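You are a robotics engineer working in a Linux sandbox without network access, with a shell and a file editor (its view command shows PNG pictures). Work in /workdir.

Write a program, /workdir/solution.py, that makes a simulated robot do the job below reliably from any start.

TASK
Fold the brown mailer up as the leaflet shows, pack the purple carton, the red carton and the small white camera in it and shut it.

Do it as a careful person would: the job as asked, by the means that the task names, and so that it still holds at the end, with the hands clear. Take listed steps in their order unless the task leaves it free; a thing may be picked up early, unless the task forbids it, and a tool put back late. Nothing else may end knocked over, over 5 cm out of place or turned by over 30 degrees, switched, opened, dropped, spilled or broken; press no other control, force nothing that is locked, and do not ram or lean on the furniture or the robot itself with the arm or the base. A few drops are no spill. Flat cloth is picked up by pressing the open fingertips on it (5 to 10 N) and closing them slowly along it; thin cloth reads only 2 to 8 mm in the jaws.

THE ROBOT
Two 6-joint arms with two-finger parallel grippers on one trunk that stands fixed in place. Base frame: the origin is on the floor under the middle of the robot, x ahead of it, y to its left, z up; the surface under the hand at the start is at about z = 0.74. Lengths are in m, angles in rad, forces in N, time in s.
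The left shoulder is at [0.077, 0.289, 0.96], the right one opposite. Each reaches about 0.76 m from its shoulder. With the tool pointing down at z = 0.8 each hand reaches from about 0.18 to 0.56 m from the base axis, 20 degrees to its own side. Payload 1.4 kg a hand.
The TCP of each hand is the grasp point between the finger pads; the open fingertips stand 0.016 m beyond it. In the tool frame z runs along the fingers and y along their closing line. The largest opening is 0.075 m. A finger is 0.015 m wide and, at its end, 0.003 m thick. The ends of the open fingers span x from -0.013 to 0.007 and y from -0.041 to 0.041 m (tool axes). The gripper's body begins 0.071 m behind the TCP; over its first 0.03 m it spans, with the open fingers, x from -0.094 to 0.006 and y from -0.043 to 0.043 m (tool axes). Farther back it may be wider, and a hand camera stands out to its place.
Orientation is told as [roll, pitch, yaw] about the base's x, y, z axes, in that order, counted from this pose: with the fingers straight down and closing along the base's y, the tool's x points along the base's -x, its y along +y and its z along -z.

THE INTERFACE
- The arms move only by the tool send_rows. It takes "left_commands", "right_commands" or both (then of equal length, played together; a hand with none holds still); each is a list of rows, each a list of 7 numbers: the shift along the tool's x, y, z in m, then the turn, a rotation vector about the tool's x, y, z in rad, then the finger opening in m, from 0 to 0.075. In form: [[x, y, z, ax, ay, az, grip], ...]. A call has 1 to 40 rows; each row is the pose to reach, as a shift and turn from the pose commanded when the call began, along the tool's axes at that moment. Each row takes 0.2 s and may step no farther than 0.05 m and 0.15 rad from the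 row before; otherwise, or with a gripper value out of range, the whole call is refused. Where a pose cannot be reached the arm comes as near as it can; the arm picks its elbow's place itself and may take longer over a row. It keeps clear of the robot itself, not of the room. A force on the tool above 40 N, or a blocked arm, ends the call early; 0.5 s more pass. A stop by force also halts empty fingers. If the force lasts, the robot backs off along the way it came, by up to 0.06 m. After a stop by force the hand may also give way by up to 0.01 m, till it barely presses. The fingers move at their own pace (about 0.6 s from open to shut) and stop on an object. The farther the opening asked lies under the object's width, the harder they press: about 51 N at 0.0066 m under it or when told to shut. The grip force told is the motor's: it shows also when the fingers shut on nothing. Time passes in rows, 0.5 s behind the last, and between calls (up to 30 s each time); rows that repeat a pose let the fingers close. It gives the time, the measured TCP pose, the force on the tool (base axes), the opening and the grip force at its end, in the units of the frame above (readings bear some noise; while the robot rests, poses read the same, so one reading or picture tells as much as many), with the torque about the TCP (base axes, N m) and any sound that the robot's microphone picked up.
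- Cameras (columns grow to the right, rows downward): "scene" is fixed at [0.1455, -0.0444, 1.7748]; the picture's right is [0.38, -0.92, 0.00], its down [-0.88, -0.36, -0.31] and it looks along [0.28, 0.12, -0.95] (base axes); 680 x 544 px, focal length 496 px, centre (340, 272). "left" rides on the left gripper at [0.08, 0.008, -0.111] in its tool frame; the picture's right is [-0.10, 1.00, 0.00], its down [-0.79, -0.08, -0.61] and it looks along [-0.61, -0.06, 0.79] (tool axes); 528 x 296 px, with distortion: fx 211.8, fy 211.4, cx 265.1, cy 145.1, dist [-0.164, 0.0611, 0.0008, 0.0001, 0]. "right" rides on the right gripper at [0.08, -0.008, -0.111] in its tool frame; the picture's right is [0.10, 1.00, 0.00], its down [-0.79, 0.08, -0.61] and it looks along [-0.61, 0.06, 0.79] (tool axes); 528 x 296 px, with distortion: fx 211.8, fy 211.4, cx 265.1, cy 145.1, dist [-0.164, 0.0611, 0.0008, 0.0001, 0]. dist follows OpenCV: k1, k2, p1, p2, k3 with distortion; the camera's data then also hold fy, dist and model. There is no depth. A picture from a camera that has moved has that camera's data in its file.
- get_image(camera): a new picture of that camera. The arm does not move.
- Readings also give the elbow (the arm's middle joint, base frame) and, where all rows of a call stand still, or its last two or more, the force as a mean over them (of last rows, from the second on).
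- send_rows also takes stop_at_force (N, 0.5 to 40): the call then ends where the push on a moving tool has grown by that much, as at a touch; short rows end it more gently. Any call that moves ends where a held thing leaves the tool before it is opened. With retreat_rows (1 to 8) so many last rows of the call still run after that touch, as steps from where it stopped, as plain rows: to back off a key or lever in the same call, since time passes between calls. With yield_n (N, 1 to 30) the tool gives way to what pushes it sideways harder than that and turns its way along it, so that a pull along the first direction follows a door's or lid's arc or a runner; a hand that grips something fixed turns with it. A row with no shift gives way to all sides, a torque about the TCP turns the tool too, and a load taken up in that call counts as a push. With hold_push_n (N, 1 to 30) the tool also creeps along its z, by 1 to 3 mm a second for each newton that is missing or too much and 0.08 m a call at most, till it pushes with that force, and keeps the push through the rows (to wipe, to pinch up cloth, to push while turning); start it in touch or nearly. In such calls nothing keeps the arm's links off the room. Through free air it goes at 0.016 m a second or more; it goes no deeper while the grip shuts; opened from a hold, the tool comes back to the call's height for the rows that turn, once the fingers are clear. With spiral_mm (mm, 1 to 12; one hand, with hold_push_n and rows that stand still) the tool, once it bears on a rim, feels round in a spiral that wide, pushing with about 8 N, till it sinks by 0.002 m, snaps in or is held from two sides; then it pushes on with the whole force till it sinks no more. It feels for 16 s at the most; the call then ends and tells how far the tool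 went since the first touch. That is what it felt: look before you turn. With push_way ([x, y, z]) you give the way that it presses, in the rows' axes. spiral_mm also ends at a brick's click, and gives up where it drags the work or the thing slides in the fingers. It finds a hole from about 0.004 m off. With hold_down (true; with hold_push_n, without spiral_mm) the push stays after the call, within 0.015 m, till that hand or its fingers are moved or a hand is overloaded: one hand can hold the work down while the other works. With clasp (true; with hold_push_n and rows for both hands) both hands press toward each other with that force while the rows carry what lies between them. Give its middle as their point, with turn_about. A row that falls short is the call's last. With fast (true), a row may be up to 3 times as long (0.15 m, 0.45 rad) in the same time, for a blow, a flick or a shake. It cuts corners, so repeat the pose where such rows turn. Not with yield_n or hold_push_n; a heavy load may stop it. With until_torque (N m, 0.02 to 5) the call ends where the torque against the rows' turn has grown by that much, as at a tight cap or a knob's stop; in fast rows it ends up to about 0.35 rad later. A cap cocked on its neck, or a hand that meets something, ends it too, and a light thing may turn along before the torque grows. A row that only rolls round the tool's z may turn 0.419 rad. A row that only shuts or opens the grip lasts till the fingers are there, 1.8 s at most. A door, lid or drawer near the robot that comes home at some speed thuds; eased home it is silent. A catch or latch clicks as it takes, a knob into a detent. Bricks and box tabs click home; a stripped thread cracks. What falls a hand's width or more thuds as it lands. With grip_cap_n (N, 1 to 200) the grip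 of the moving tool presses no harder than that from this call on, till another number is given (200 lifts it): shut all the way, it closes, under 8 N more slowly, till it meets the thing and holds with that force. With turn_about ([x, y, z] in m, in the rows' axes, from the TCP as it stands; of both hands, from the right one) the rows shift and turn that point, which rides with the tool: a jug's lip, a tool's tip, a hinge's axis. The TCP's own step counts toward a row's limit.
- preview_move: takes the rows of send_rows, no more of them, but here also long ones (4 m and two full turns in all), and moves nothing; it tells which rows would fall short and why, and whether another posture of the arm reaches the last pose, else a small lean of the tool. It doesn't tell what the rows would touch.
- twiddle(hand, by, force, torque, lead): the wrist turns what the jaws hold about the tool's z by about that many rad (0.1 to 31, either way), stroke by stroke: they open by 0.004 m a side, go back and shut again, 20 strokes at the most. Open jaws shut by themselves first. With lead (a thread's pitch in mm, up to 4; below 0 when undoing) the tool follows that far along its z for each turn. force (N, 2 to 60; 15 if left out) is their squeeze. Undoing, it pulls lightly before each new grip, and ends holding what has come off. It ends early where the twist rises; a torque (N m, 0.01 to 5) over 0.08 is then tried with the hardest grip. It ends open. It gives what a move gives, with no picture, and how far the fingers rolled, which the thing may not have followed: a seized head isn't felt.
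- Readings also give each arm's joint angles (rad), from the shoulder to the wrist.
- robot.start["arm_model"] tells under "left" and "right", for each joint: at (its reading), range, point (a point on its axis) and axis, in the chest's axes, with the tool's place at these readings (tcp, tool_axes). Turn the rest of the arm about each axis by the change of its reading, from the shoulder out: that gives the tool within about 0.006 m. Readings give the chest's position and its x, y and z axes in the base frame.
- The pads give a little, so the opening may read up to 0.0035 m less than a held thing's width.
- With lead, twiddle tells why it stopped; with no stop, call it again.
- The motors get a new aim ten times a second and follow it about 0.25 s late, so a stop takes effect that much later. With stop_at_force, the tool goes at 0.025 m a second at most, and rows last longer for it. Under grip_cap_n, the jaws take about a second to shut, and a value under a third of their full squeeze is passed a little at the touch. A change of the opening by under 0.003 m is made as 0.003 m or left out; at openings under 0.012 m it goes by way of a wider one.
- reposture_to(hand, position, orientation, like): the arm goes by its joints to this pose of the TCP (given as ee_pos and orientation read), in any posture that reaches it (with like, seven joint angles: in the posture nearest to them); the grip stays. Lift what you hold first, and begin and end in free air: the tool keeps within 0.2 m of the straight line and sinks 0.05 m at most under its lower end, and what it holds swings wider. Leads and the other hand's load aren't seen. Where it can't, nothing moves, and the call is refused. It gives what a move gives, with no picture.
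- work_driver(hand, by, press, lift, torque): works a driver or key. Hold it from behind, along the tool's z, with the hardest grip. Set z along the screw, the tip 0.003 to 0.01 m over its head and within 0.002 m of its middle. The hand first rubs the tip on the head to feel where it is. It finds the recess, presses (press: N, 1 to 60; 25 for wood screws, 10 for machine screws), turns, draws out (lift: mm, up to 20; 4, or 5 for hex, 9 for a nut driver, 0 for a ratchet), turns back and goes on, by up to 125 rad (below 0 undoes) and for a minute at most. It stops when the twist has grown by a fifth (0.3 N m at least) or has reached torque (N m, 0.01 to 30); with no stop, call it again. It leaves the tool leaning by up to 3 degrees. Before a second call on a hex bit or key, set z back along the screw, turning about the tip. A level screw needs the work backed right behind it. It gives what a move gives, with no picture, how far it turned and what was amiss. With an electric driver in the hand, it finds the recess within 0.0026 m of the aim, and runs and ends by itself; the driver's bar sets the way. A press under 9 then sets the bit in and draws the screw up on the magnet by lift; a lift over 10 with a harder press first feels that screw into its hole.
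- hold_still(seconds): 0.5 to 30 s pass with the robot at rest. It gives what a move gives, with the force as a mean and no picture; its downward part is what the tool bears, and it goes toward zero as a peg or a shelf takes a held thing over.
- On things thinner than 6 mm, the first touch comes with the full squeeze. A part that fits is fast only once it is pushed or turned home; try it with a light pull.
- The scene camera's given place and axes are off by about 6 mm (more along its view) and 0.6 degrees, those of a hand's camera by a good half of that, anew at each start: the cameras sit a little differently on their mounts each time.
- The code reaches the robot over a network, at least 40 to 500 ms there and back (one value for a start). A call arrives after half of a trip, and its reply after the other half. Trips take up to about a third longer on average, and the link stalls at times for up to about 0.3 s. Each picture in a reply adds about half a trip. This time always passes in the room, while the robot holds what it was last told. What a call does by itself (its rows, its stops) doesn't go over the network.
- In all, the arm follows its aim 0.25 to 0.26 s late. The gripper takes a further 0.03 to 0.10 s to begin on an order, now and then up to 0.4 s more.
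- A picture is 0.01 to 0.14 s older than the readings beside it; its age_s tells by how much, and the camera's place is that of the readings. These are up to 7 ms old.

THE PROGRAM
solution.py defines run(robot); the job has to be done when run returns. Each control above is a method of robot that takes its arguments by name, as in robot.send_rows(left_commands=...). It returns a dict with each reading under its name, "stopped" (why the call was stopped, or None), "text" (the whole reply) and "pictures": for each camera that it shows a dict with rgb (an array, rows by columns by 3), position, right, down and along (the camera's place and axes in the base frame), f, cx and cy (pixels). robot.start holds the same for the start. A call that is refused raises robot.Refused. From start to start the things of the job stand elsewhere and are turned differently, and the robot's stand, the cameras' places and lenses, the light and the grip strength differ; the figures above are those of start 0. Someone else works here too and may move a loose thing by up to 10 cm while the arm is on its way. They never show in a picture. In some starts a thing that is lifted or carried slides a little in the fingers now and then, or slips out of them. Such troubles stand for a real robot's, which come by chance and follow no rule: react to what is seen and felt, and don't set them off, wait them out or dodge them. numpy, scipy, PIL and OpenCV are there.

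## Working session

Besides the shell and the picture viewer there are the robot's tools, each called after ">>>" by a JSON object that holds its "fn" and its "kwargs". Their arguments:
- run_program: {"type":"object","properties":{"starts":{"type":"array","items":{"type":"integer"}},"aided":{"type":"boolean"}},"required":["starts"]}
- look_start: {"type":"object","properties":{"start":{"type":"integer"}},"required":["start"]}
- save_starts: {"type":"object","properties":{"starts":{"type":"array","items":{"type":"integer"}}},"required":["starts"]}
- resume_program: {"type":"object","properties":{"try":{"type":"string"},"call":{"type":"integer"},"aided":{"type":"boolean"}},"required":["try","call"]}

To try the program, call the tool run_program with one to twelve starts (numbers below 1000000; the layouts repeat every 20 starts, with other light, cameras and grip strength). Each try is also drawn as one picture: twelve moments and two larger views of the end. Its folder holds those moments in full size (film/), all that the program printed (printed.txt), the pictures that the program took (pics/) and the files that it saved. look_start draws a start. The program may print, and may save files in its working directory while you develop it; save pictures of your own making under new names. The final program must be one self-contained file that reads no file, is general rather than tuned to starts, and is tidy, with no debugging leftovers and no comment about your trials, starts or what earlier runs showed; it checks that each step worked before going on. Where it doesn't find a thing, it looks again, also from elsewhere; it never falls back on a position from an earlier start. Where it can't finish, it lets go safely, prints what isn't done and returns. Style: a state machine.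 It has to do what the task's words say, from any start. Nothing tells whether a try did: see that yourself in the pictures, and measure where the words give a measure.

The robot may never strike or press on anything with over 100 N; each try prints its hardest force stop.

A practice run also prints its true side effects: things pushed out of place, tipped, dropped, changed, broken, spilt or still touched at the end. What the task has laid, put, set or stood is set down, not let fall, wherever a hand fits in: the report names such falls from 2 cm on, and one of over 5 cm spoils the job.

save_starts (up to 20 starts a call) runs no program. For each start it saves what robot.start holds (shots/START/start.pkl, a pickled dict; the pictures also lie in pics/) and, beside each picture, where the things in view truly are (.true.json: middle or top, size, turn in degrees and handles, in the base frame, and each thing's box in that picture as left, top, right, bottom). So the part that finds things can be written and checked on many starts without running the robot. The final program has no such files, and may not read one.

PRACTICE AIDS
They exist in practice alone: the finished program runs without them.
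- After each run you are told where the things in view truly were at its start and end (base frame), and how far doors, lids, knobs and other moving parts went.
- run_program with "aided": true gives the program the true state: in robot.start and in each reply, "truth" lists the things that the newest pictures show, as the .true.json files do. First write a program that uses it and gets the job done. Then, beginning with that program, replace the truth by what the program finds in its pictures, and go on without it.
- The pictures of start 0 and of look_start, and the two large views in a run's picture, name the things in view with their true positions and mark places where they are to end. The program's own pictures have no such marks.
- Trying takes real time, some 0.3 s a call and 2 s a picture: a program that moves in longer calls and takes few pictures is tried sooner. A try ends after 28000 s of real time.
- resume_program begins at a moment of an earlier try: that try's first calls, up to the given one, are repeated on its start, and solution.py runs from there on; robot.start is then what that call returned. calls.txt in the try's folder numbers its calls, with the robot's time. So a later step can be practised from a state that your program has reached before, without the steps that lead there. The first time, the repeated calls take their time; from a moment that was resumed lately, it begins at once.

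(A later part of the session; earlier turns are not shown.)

```bash
cd /workdir; cut -c1-270 $(ls -d runs/* | tail -1)/out.txt; python3 dev/mont.py last 0.7 3 - scene:-4,-2,-1 right:-4,-2,-1
```

```text
shelf tip x 0.225 every row is in reach
shelf tip x 0.21 every row is in reach
shelf tip x 0.2 every row is in reach
shelf tip x 0.19 right hand would fall short: row 1 (row 1: the arm would meet the robot's body; short by 0.011 m and 0.0 rad; no clear posture reaches the last pose from here; it does with the tool turned by [-0.192, 0.192, -0.017] rad about the 
shelf tip x 0.17 right hand would fall short: row 1 (row 1: the arm would meet the robot's body; short by 0.034 m and 0.0 rad; no clear posture reaches the last pose from here; it does with the tool turned by [0.0, 0.524, 0.0] rad about the base a
other hand 0.16 every row is in reach
other hand 0.13 left hand would fall short: row 1 (row 1: the arm would meet the other arm; short by 0.022 m and 0.0 rad; no clear posture reaches the last pose from here; it does with the tool turned by [-0.262, 0.0, 0.0] rad about the base axes
other hand 0.11000000000000001 left hand would fall short: row 1 (row 1: the arm would meet the other arm; short by 0.041 m and 0.0 rad; no clear posture reaches the last pose from here; it does with the tool turned by [-0.262, 0.0, 0.0] rad about the base axes
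other hand 0.09 left hand would fall short: row 1 (row 1: the arm would meet the other arm; short by 0.06 m and 0.0 rad; no clear posture reaches the last pose from here; it does with the tool turned by [-0.524, 0.0, 0.0] rad about the base axes)
other hand 0.07 left hand would fall short: row 1 (row 1: the arm would meet the other arm; short by 0.081 m and 0.0 rad; no clear posture reaches the last pose from here; it does with the tool turned by [-0.524, 0.0, 0.0] rad about the base axes
11 l cmd [0.372  0.1439 0.7458] err [ 3.8  1.2 13.7] rot [ 0.3 -0.9 -0.1] F [-0.3, -0.1, 6.3] w 0.0
11 r cmd [ 0.3621 -0.1398  0.7458] err [ 3.5  2.1 14.5] rot [-0.1 -0.6 -0.2] F [-1.6, 0.1, 7.9] w 0.0
13 l cmd [0.332  0.1453 0.7458] err [39.2 -1.6 15.6] rot [-0.7 -7.6  0.7] F [3.8, 3.4, 10.1] w 0.0
13 r cmd [ 0.3221 -0.1384  0.7458] err [38.7  3.5 15.9] rot [ 0.7 -7.4 -0.7] F [5.2, -2.3, 8.8] w 0.0
   ANG [0.369, 0.002, 0.741] -92.0 0 {}
16 l cmd [0.377  0.1438 0.7458] err [-0.6  2.3 13.4] rot [ 0.5 -0.4  0.3] F [-3.3, 0.7, 6.9] w 0.0
16 r cmd [ 0.3671 -0.14    0.7458] err [-1.   1.9 13.9] rot [ 0.2  0.1 -0.2] F [-3.7, -2.6, 8.5] w 0.0
   ANG [0.369, 0.002, 0.741] -92.0 0 {}
repost 17.9 None [0.3576, -0.1407, 0.7901] [ 0.3621 -0.1398  0.7958]
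   ANG [0.369, 0.002, 0.742] -92.0 0 {}
21 l cmd [0.367  0.059  0.7489] err [ 4.3  0.4 27.7] rot [-0.5 -0.5  0.1] F [-5.2, 7.1, 21.2] w 0.0696
24 r cmd [ 0.3609 -0.2304  0.75  ] err [3.9 0.2 8.7] rot [-0.4 -0.7 -0.1] F [0.0, -0.6, 7.0] w 0.0603
     pos [   4.0865 -259.8189   -1.1355]
26 r cmd [ 0.362  -0.1984  0.752 ] err [  0.4 -15.2   5.2] rot [-2.9 -0.3 -0. ] F [-0.2, -3.8, 3.5] w 0.0606
     pos [   1.0559 -244.1582   -1.4027]
28 r cmd [ 0.3625 -0.1854  0.83  ] err [-2.5 -5.3 -6.2] rot [-0.9  0.7  0.2] F [0.1, -1.4, -0.6] w 0.0603
     pos [  -2.3959 -220.6881   64.2138]
   ANG [0.369, 0.002, 0.741] -92.0 0 {}
30 r cmd [ 0.3605 -0.2404  0.82  ] err [ 1.1  0.4 -0.5] rot [-0.5  0.2 -0. ] F [1.3, 0.7, 0.0] w 0.0603
   ANG [0.369, 0.002, 0.741] -92.0 0 {}
32 r cmd [ 0.3607 -0.2354  0.76  ] err [ 4.2 -2.6  4.5] rot [-0.4 -0.7  0.2] F [0.3, 0.5, 0.8] w 0.0603
     pos [   4.5967 -267.6094    4.6645]
33 r cmd [ 0.3619 -0.2024  0.763 ] err [-1.4 -3.1  1.3] rot [-0.3 -0.1  0.2] F [-1.4, -0.1, 0.4] w 0.0603
     pos [  -1.1057 -235.2435    4.4079]
   ANG [0.369, 0.002, 0.741] -92.0 0 {}
37 r cmd [ 0.3665 -0.0705  0.81  ] err [-0.3 -0.6  1.7] rot [ 0.5 -0.2  0.2] F [-1.6, -1.4, -0.3] w 0.0603
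     pos [  -0.0797 -100.4654   51.4512]
   ANG [0.369, 0.002, 0.741] -92.0 0 {}
```

View /workdir/tmp/a.png

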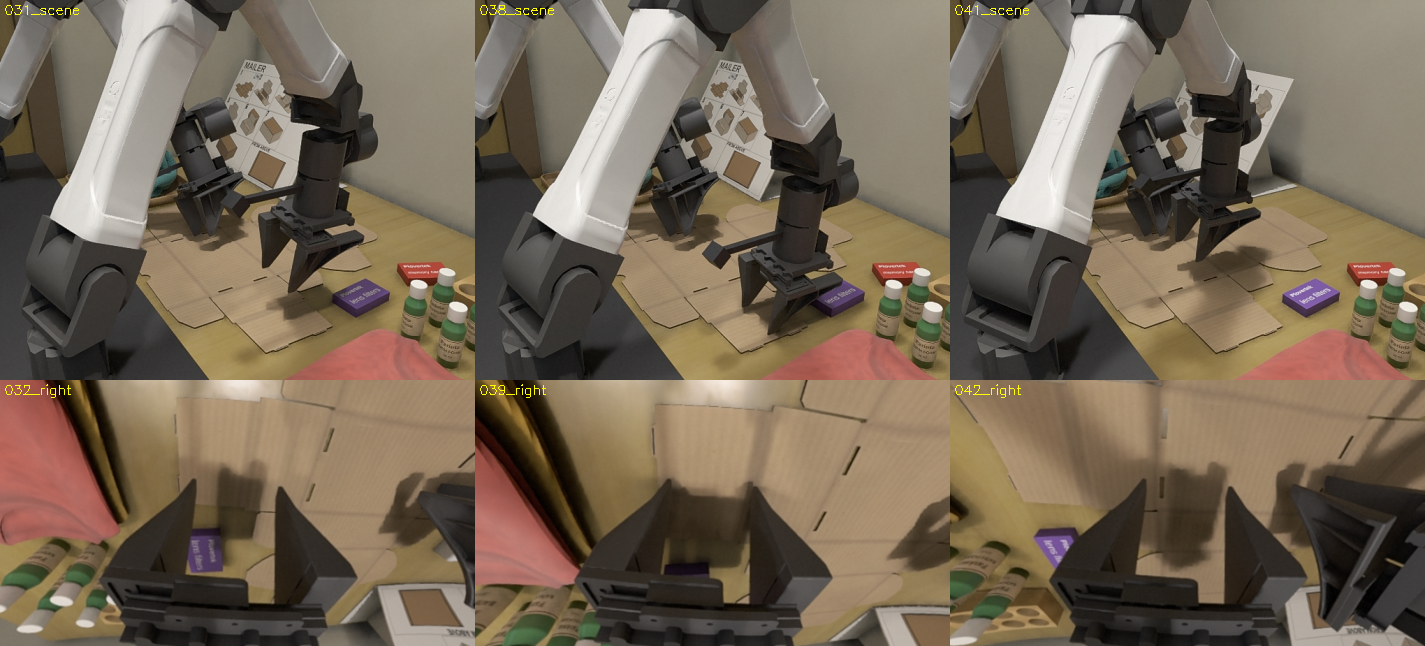

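```bash
cd /workdir && ls -la . dev runs && cat dev/lib1.py
```

```text
.:
total 52
drwxr-xr-x  8 agent agent  4096 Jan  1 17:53 .
drwxr-xr-x 22 root  root   4096 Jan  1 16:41 ..
drwxr-xr-x  2 agent agent  4096 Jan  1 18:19 dev
drwxr-xr-x  2 agent agent  4096 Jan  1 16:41 pics
drwxr-xr-x 10 agent agent  4096 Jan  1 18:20 runs
drwxr-xr-x 22 agent agent  4096 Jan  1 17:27 shots
-rw-r--r--  1 agent agent 10003 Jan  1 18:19 solution.py
drwxr-xr-x  3 agent agent  4096 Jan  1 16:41 start0
drwxr-xr-x  2 agent agent  4096 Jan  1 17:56 tmp

dev:
total 56
drwxr-xr-x 2 agent agent 4096 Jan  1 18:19 .
drwxr-xr-x 8 agent agent 4096 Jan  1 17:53 ..
-rw-r--r-- 1 agent agent  997 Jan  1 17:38 e1.py
-rw-r--r-- 1 agent agent  756 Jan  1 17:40 e2.py
-rw-r--r-- 1 agent agent 1957 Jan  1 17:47 e3.py
-rw-r--r-- 1 agent agent 2544 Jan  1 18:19 e4.py
-rw-r--r-- 1 agent agent 4865 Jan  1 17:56 fitflat.py
-rw-r--r-- 1 agent agent 1622 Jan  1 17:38 lib0.py
-rw-r--r-- 1 agent agent 7459 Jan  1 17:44 lib1.py
-rw-r--r-- 1 agent agent 1988 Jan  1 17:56 mailer.py
-rw-r--r-- 1 agent agent 1448 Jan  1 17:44 mont.py
-rw-r--r-- 1 agent agent  959 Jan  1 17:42 vis.py

runs:
total 40
drwxr-xr-x 10 agent agent 4096 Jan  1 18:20 .
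drwxr-xr-x  8 agent agent 4096 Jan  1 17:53 ..
drwxr-xr-x  4 agent agent 4096 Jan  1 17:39 002_start7
drwxr-xr-x  4 agent agent 4096 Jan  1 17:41 003_start16
drwxr-xr-x  4 agent agent 4096 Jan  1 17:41 003_start8
drwxr-xr-x  4 agent agent 4096 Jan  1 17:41 003_start9
drwxr-xr-x  4 agent agent 4096 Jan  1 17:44 004_start7
drwxr-xr-x  4 agent agent 4096 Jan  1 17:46 005_start7
drwxr-xr-x  4 agent agent 4096 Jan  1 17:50 006_start7
drwxr-xr-x  4 agent agent 4096 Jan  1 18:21 007_start11
import time, pickle, json
import numpy as np, cv2
from scipy.spatial.transform import Rotation as Rot
np.set_printoptions(precision=4,suppress=True,linewidth=200)
import builtins
_LOG=open('out.txt','w')
def print(*a): builtins.print(*a,file=_LOG,flush=True)
R0=np.diag([-1.,1.,-1.])
HANDS=('left','right')
def ori2R(o): return Rot.from_euler('xyz',o).as_matrix()@R0
def R2ori(R): return Rot.from_matrix(R@R0).as_euler('xyz')
def rv2R(v): return cv2.Rodrigues(np.asarray(v,float))[0]
def R2rv(R): return Rot.from_matrix(R).as_rotvec()
def Rz(a): return rv2R([0,0,a])
def Rx(a): return rv2R([a,0,0])
def Ry(a): return rv2R([0,a,0])
D=np.pi/180
J=[0,1,3,4,5,6]
def tool(az,tilt,yaw):
    return rv2R(np.array([np.sin(az*D),-np.cos(az*D),0])*tilt*D)@Rz(yaw*D)@R0

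class Arm:
    def __init__(s,m,chest):
        s.at=np.array(m['at'])[J]; s.rng=np.array(m['range'])[J]
        s.pt=np.array(m['point'])[J]+chest; s.ax=np.array(m['axis'])[J]
        s.ax/=np.linalg.norm(s.ax,axis=1)[:,None]
        s.tcp=np.array(m['tcp'])+chest
        u,_,v=np.linalg.svd(np.array(m['tool_axes']).T); s.R=u@v
    def fk(s,q,full=False):
        R=np.eye(3); t=np.zeros(3); P=[];A=[]
        for i in range(6):
            P.append(R@s.pt[i]+t); A.append(R@s.ax[i])
            Ri=rv2R(s.ax[i]*(q[i]-s.at[i]))
            t=t+R@(s.pt[i]-Ri@s.pt[i]); R=R@Ri
        p=R@s.tcp+t; R=R@s.R
        if full: return p,R,np.array(P),np.array(A)
        return p,R
    def jac(s,q):
        p,R,P,A=s.fk(q,True)
        return p,R,np.vstack([np.cross(A,p-P).T,A.T])
    def ik(s,p,R,q0=None):
        q=np.array(s.at if q0 is None else q0,float)
        for _ in range(60):
            pp,RR,Jm=s.jac(q)
            e=np.r_[p-pp,R2rv(R@RR.T)]
            if np.linalg.norm(e)<1e-5: break
            dq=np.linalg.solve(Jm.T@Jm+1e-5*np.eye(6),Jm.T@e)
            q+=dq*min(1,0.4/np.abs(dq).max())
        m=np.minimum(q-s.rng[:,0],s.rng[:,1]-q).min()
        return q,(m if np.linalg.norm(e)<1e-3 else -9)
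class Rob:
    def __init__(s,robot):
        s.r=robot; s.last=robot.start
        s.p={h:np.array(robot.start[h+'_ee_pos']) for h in HANDS}
        s.R={h:ori2R(robot.start[h+'_orientation']) for h in HANDS}
        s.g={h:robot.start[h+'_grip_width'] for h in HANDS}
        am=robot.start.get('arm_model') or ARM_MODEL
        s.arm={h:Arm(am[h],np.array([0,0,0.96])) for h in HANDS}
        s.watch=[]; s.log=[]; s.calls=[]; s.tr={}; s.upd(robot.start)
    def upd(s,r):
        t=r.get('truth') or []
        for th in t: s.tr[th['name'].replace('brown mailer ','')]=th
    def q(s,h): return np.array(s.last[h+'_joint angles'])[J]
    def pos(s,h): return np.array(s.last[h+'_ee_pos'])
    def rot(s,h): return ori2R(s.last[h+'_orientation'])
    def path(s,kw={},hold=0,step=0.04,rstep=0.12,quiet=False,**tg):
        """tg: hand -> list of (p,R,g) way points"""
        m=max(len(w) for w in tg.values())
        rows={h:[] for h in tg}; cur={h:(s.p[h],s.R[h]) for h in tg}
        for k in range(m):
            w={h:tg[h][min(k,len(tg[h])-1)] for h in tg}
            n=1
            for h,(p,R,g) in w.items():
                n=max(n,int(np.ceil(np.linalg.norm(np.array(p)-cur[h][0])/step-1e-6)),int(np.ceil(np.linalg.norm(R2rv(cur[h][1].T@R))/rstep-1e-6)))
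            for h,(p,R,g) in w.items():
                p0,Ra=cur[h]; rv=R2rv(Ra.T@R)
                for i in range(n):
                    f=(i+1)/n; rows[h].append((p0+f*(np.array(p)-p0),Ra@rv2R(rv*f),g))
                cur[h]=(np.array(p,float),R)
        for h in tg:
            rows[h]+=[rows[h][-1]]*hold
            q=s.q(h)
            for i,(p,R,g) in enumerate(rows[h]):
                q,mm=s.arm[h].ik(p,R,q)
                if mm<0.0: print('!! IK',h,i,p,R2ori(R),q,mm); break
        N=len(next(iter(rows.values())))
        for i0 in range(0,N,40):
            a={}
            for h in tg:
                ch=rows[h][i0:i0+40]
                a[h+'_commands']=[[float(x) for x in (*(s.R[h].T@(p-s.p[h])),*R2rv(s.R[h].T@R),g)] for p,R,g in ch]
                s.p[h],s.R[h],s.g[h]=ch[-1]
            s.last=s.r.send_rows(**a,**kw); s.upd(s.last)
            s.calls.append(dict(cmd={h:(s.p[h].copy(),s.R[h].copy()) for h in HANDS},hands=list(tg),kw=kw,last={k:v for k,v in s.last.items() if k not in('pictures','truth')}))
            extra={k:v for k,v in s.last.items() if not(k.startswith(('left','right','chest')) or k in('text','t','truth','pictures','stopped'))}
            if not quiet or s.last['stopped']:
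                if s.last['stopped'] or extra: print('   **',s.last['stopped'] or '',extra or '')
                for h in tg: print('%.0f'%s.last['t'],h[0],'cmd',s.p[h],'err',np.round((s.pos(h)-s.p[h])*1000,1),'rot',np.round(R2rv(s.rot(h)@s.R[h].T)/D,1),'F',s.last[h+'_ft_force'],'w',s.last[h+'_grip_width'])
            if s.last['stopped']:
                for h in tg: s.p[h]=s.pos(h); s.R[h]=s.rot(h)
                break
        return s.last
    def go(s,kw={},hold=0,step=0.04,rstep=0.12,quiet=False,**tg):
        return s.path(kw,hold,step,rstep,quiet,**{h:[w] for h,w in tg.items()})
    def img(s,cam,tag=None):
        r=s.r.get_image(camera=cam); s.upd(r)
        pic=r['pictures'][cam]
        s.log.append(dict(cam=cam,tag=tag,pic=pic,last={k:v for k,v in s.last.items() if k not in('pictures','text')},truth=r.get('truth'),cmd={h:(s.p[h].copy(),s.R[h].copy()) for h in HANDS}))
        return pic
    def angles(s,cams=('scene',)):
        seen={}
        for c in cams:
            r=s.r.get_image(camera=c); s.upd(r)
            for th in r.get('truth') or []: seen[th['name'].replace('brown mailer ','')]=th
        m=seen.get('brown mailer',{})
        print('   ANG',m.get('centre'),m.get('yaw'),m.get('tilt'),{k:t['now'] for k,t in seen.items() if 'now' in t and (abs(t['now'])>=1 or k in s.watch)})
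    def save(s): pickle.dump(s.log,open('log.pkl','wb')); pickle.dump(s.calls,open('calls.pkl','wb'))
ARM_MODEL={'left': {'at': [0.59027, 0.3557, 0.0, 1.50849, 1.27008, 1.56207, 0.58608], 'range': [[-2.58309, 3.01942], [-1.53589, 2.05949], [0.0, 0.0], [0.03491, 3.05433], [-1.53589, 1.53589], [0.03491, 3.10669], [-2.05949, 2.05949]], 'point': [[0.06, 0.3, -0.0409], [0.0766, 0.2888, 0.0], [0.0766, 0.2888, 0.0], [0.153, 0.2377, 0.2475], [0.3622, 0.0975, 0.2341], [0.3955, 0.0752, 0.1603], [0.3627, 0.0968, 0.1248]], 'axis': [[0.0, 0.0, -1.0], [0.5566, 0.8308, 0.0], [0.0, 0.0, 0.0], [0.5566, 0.8308, 0.0], [0.5566, 0.8308, 0.0], [0.8307, -0.5566, 0.0073], [-0.0012, 0.0113, 0.9999]], 'slides': [False, False, False, False, False, False, False], 'tcp': [0.3189, 0.0955, -0.0063], 'tool_axes': [[-1.0, 0.0043, -0.0012], [0.0043, 0.9999, -0.0113], [0.0012, -0.0113, -0.9999]]}, 'right': {'at': [0.48084, 0.16895, 0.0, 1.66714, 1.30114, 1.56172, 0.48171], 'range': [[-2.58309, 3.01942], [-1.53589, 2.05949], [0.0, 0.0], [0.03491, 3.05433], [-1.53589, 1.53589], [0.03491, 3.10669], [-2.05949, 2.05949]], 'point': [[0.06, -0.3, -0.0409], [0.0777, -0.2907, 0.0], [0.0777, -0.2907, 0.0], [0.1171, -0.2702, 0.2602], [0.3406, -0.1535, 0.2539], [0.376, -0.1351, 0.1801], [0.3409, -0.1531, 0.1446]], 'axis': [[0.0, 0.0, 1.0], [-0.4626, 0.8866, 0.0], [0.0, 0.0, 0.0], [-0.4626, 0.8866, 0.0], [-0.4626, 0.8866, 0.0], [-0.8866, -0.4626, -0.0043], [-0.0004, 0.0101, -0.9999]], 'slides': [False, False, False, False, False, False, False], 'tcp': [0.2969, -0.1517, 0.0136], 'tool_axes': [[-1.0, 0.0008, 0.0004], [0.0008, 0.9999, 0.0101], [-0.0004, 0.0101, -0.9999]]}}
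```

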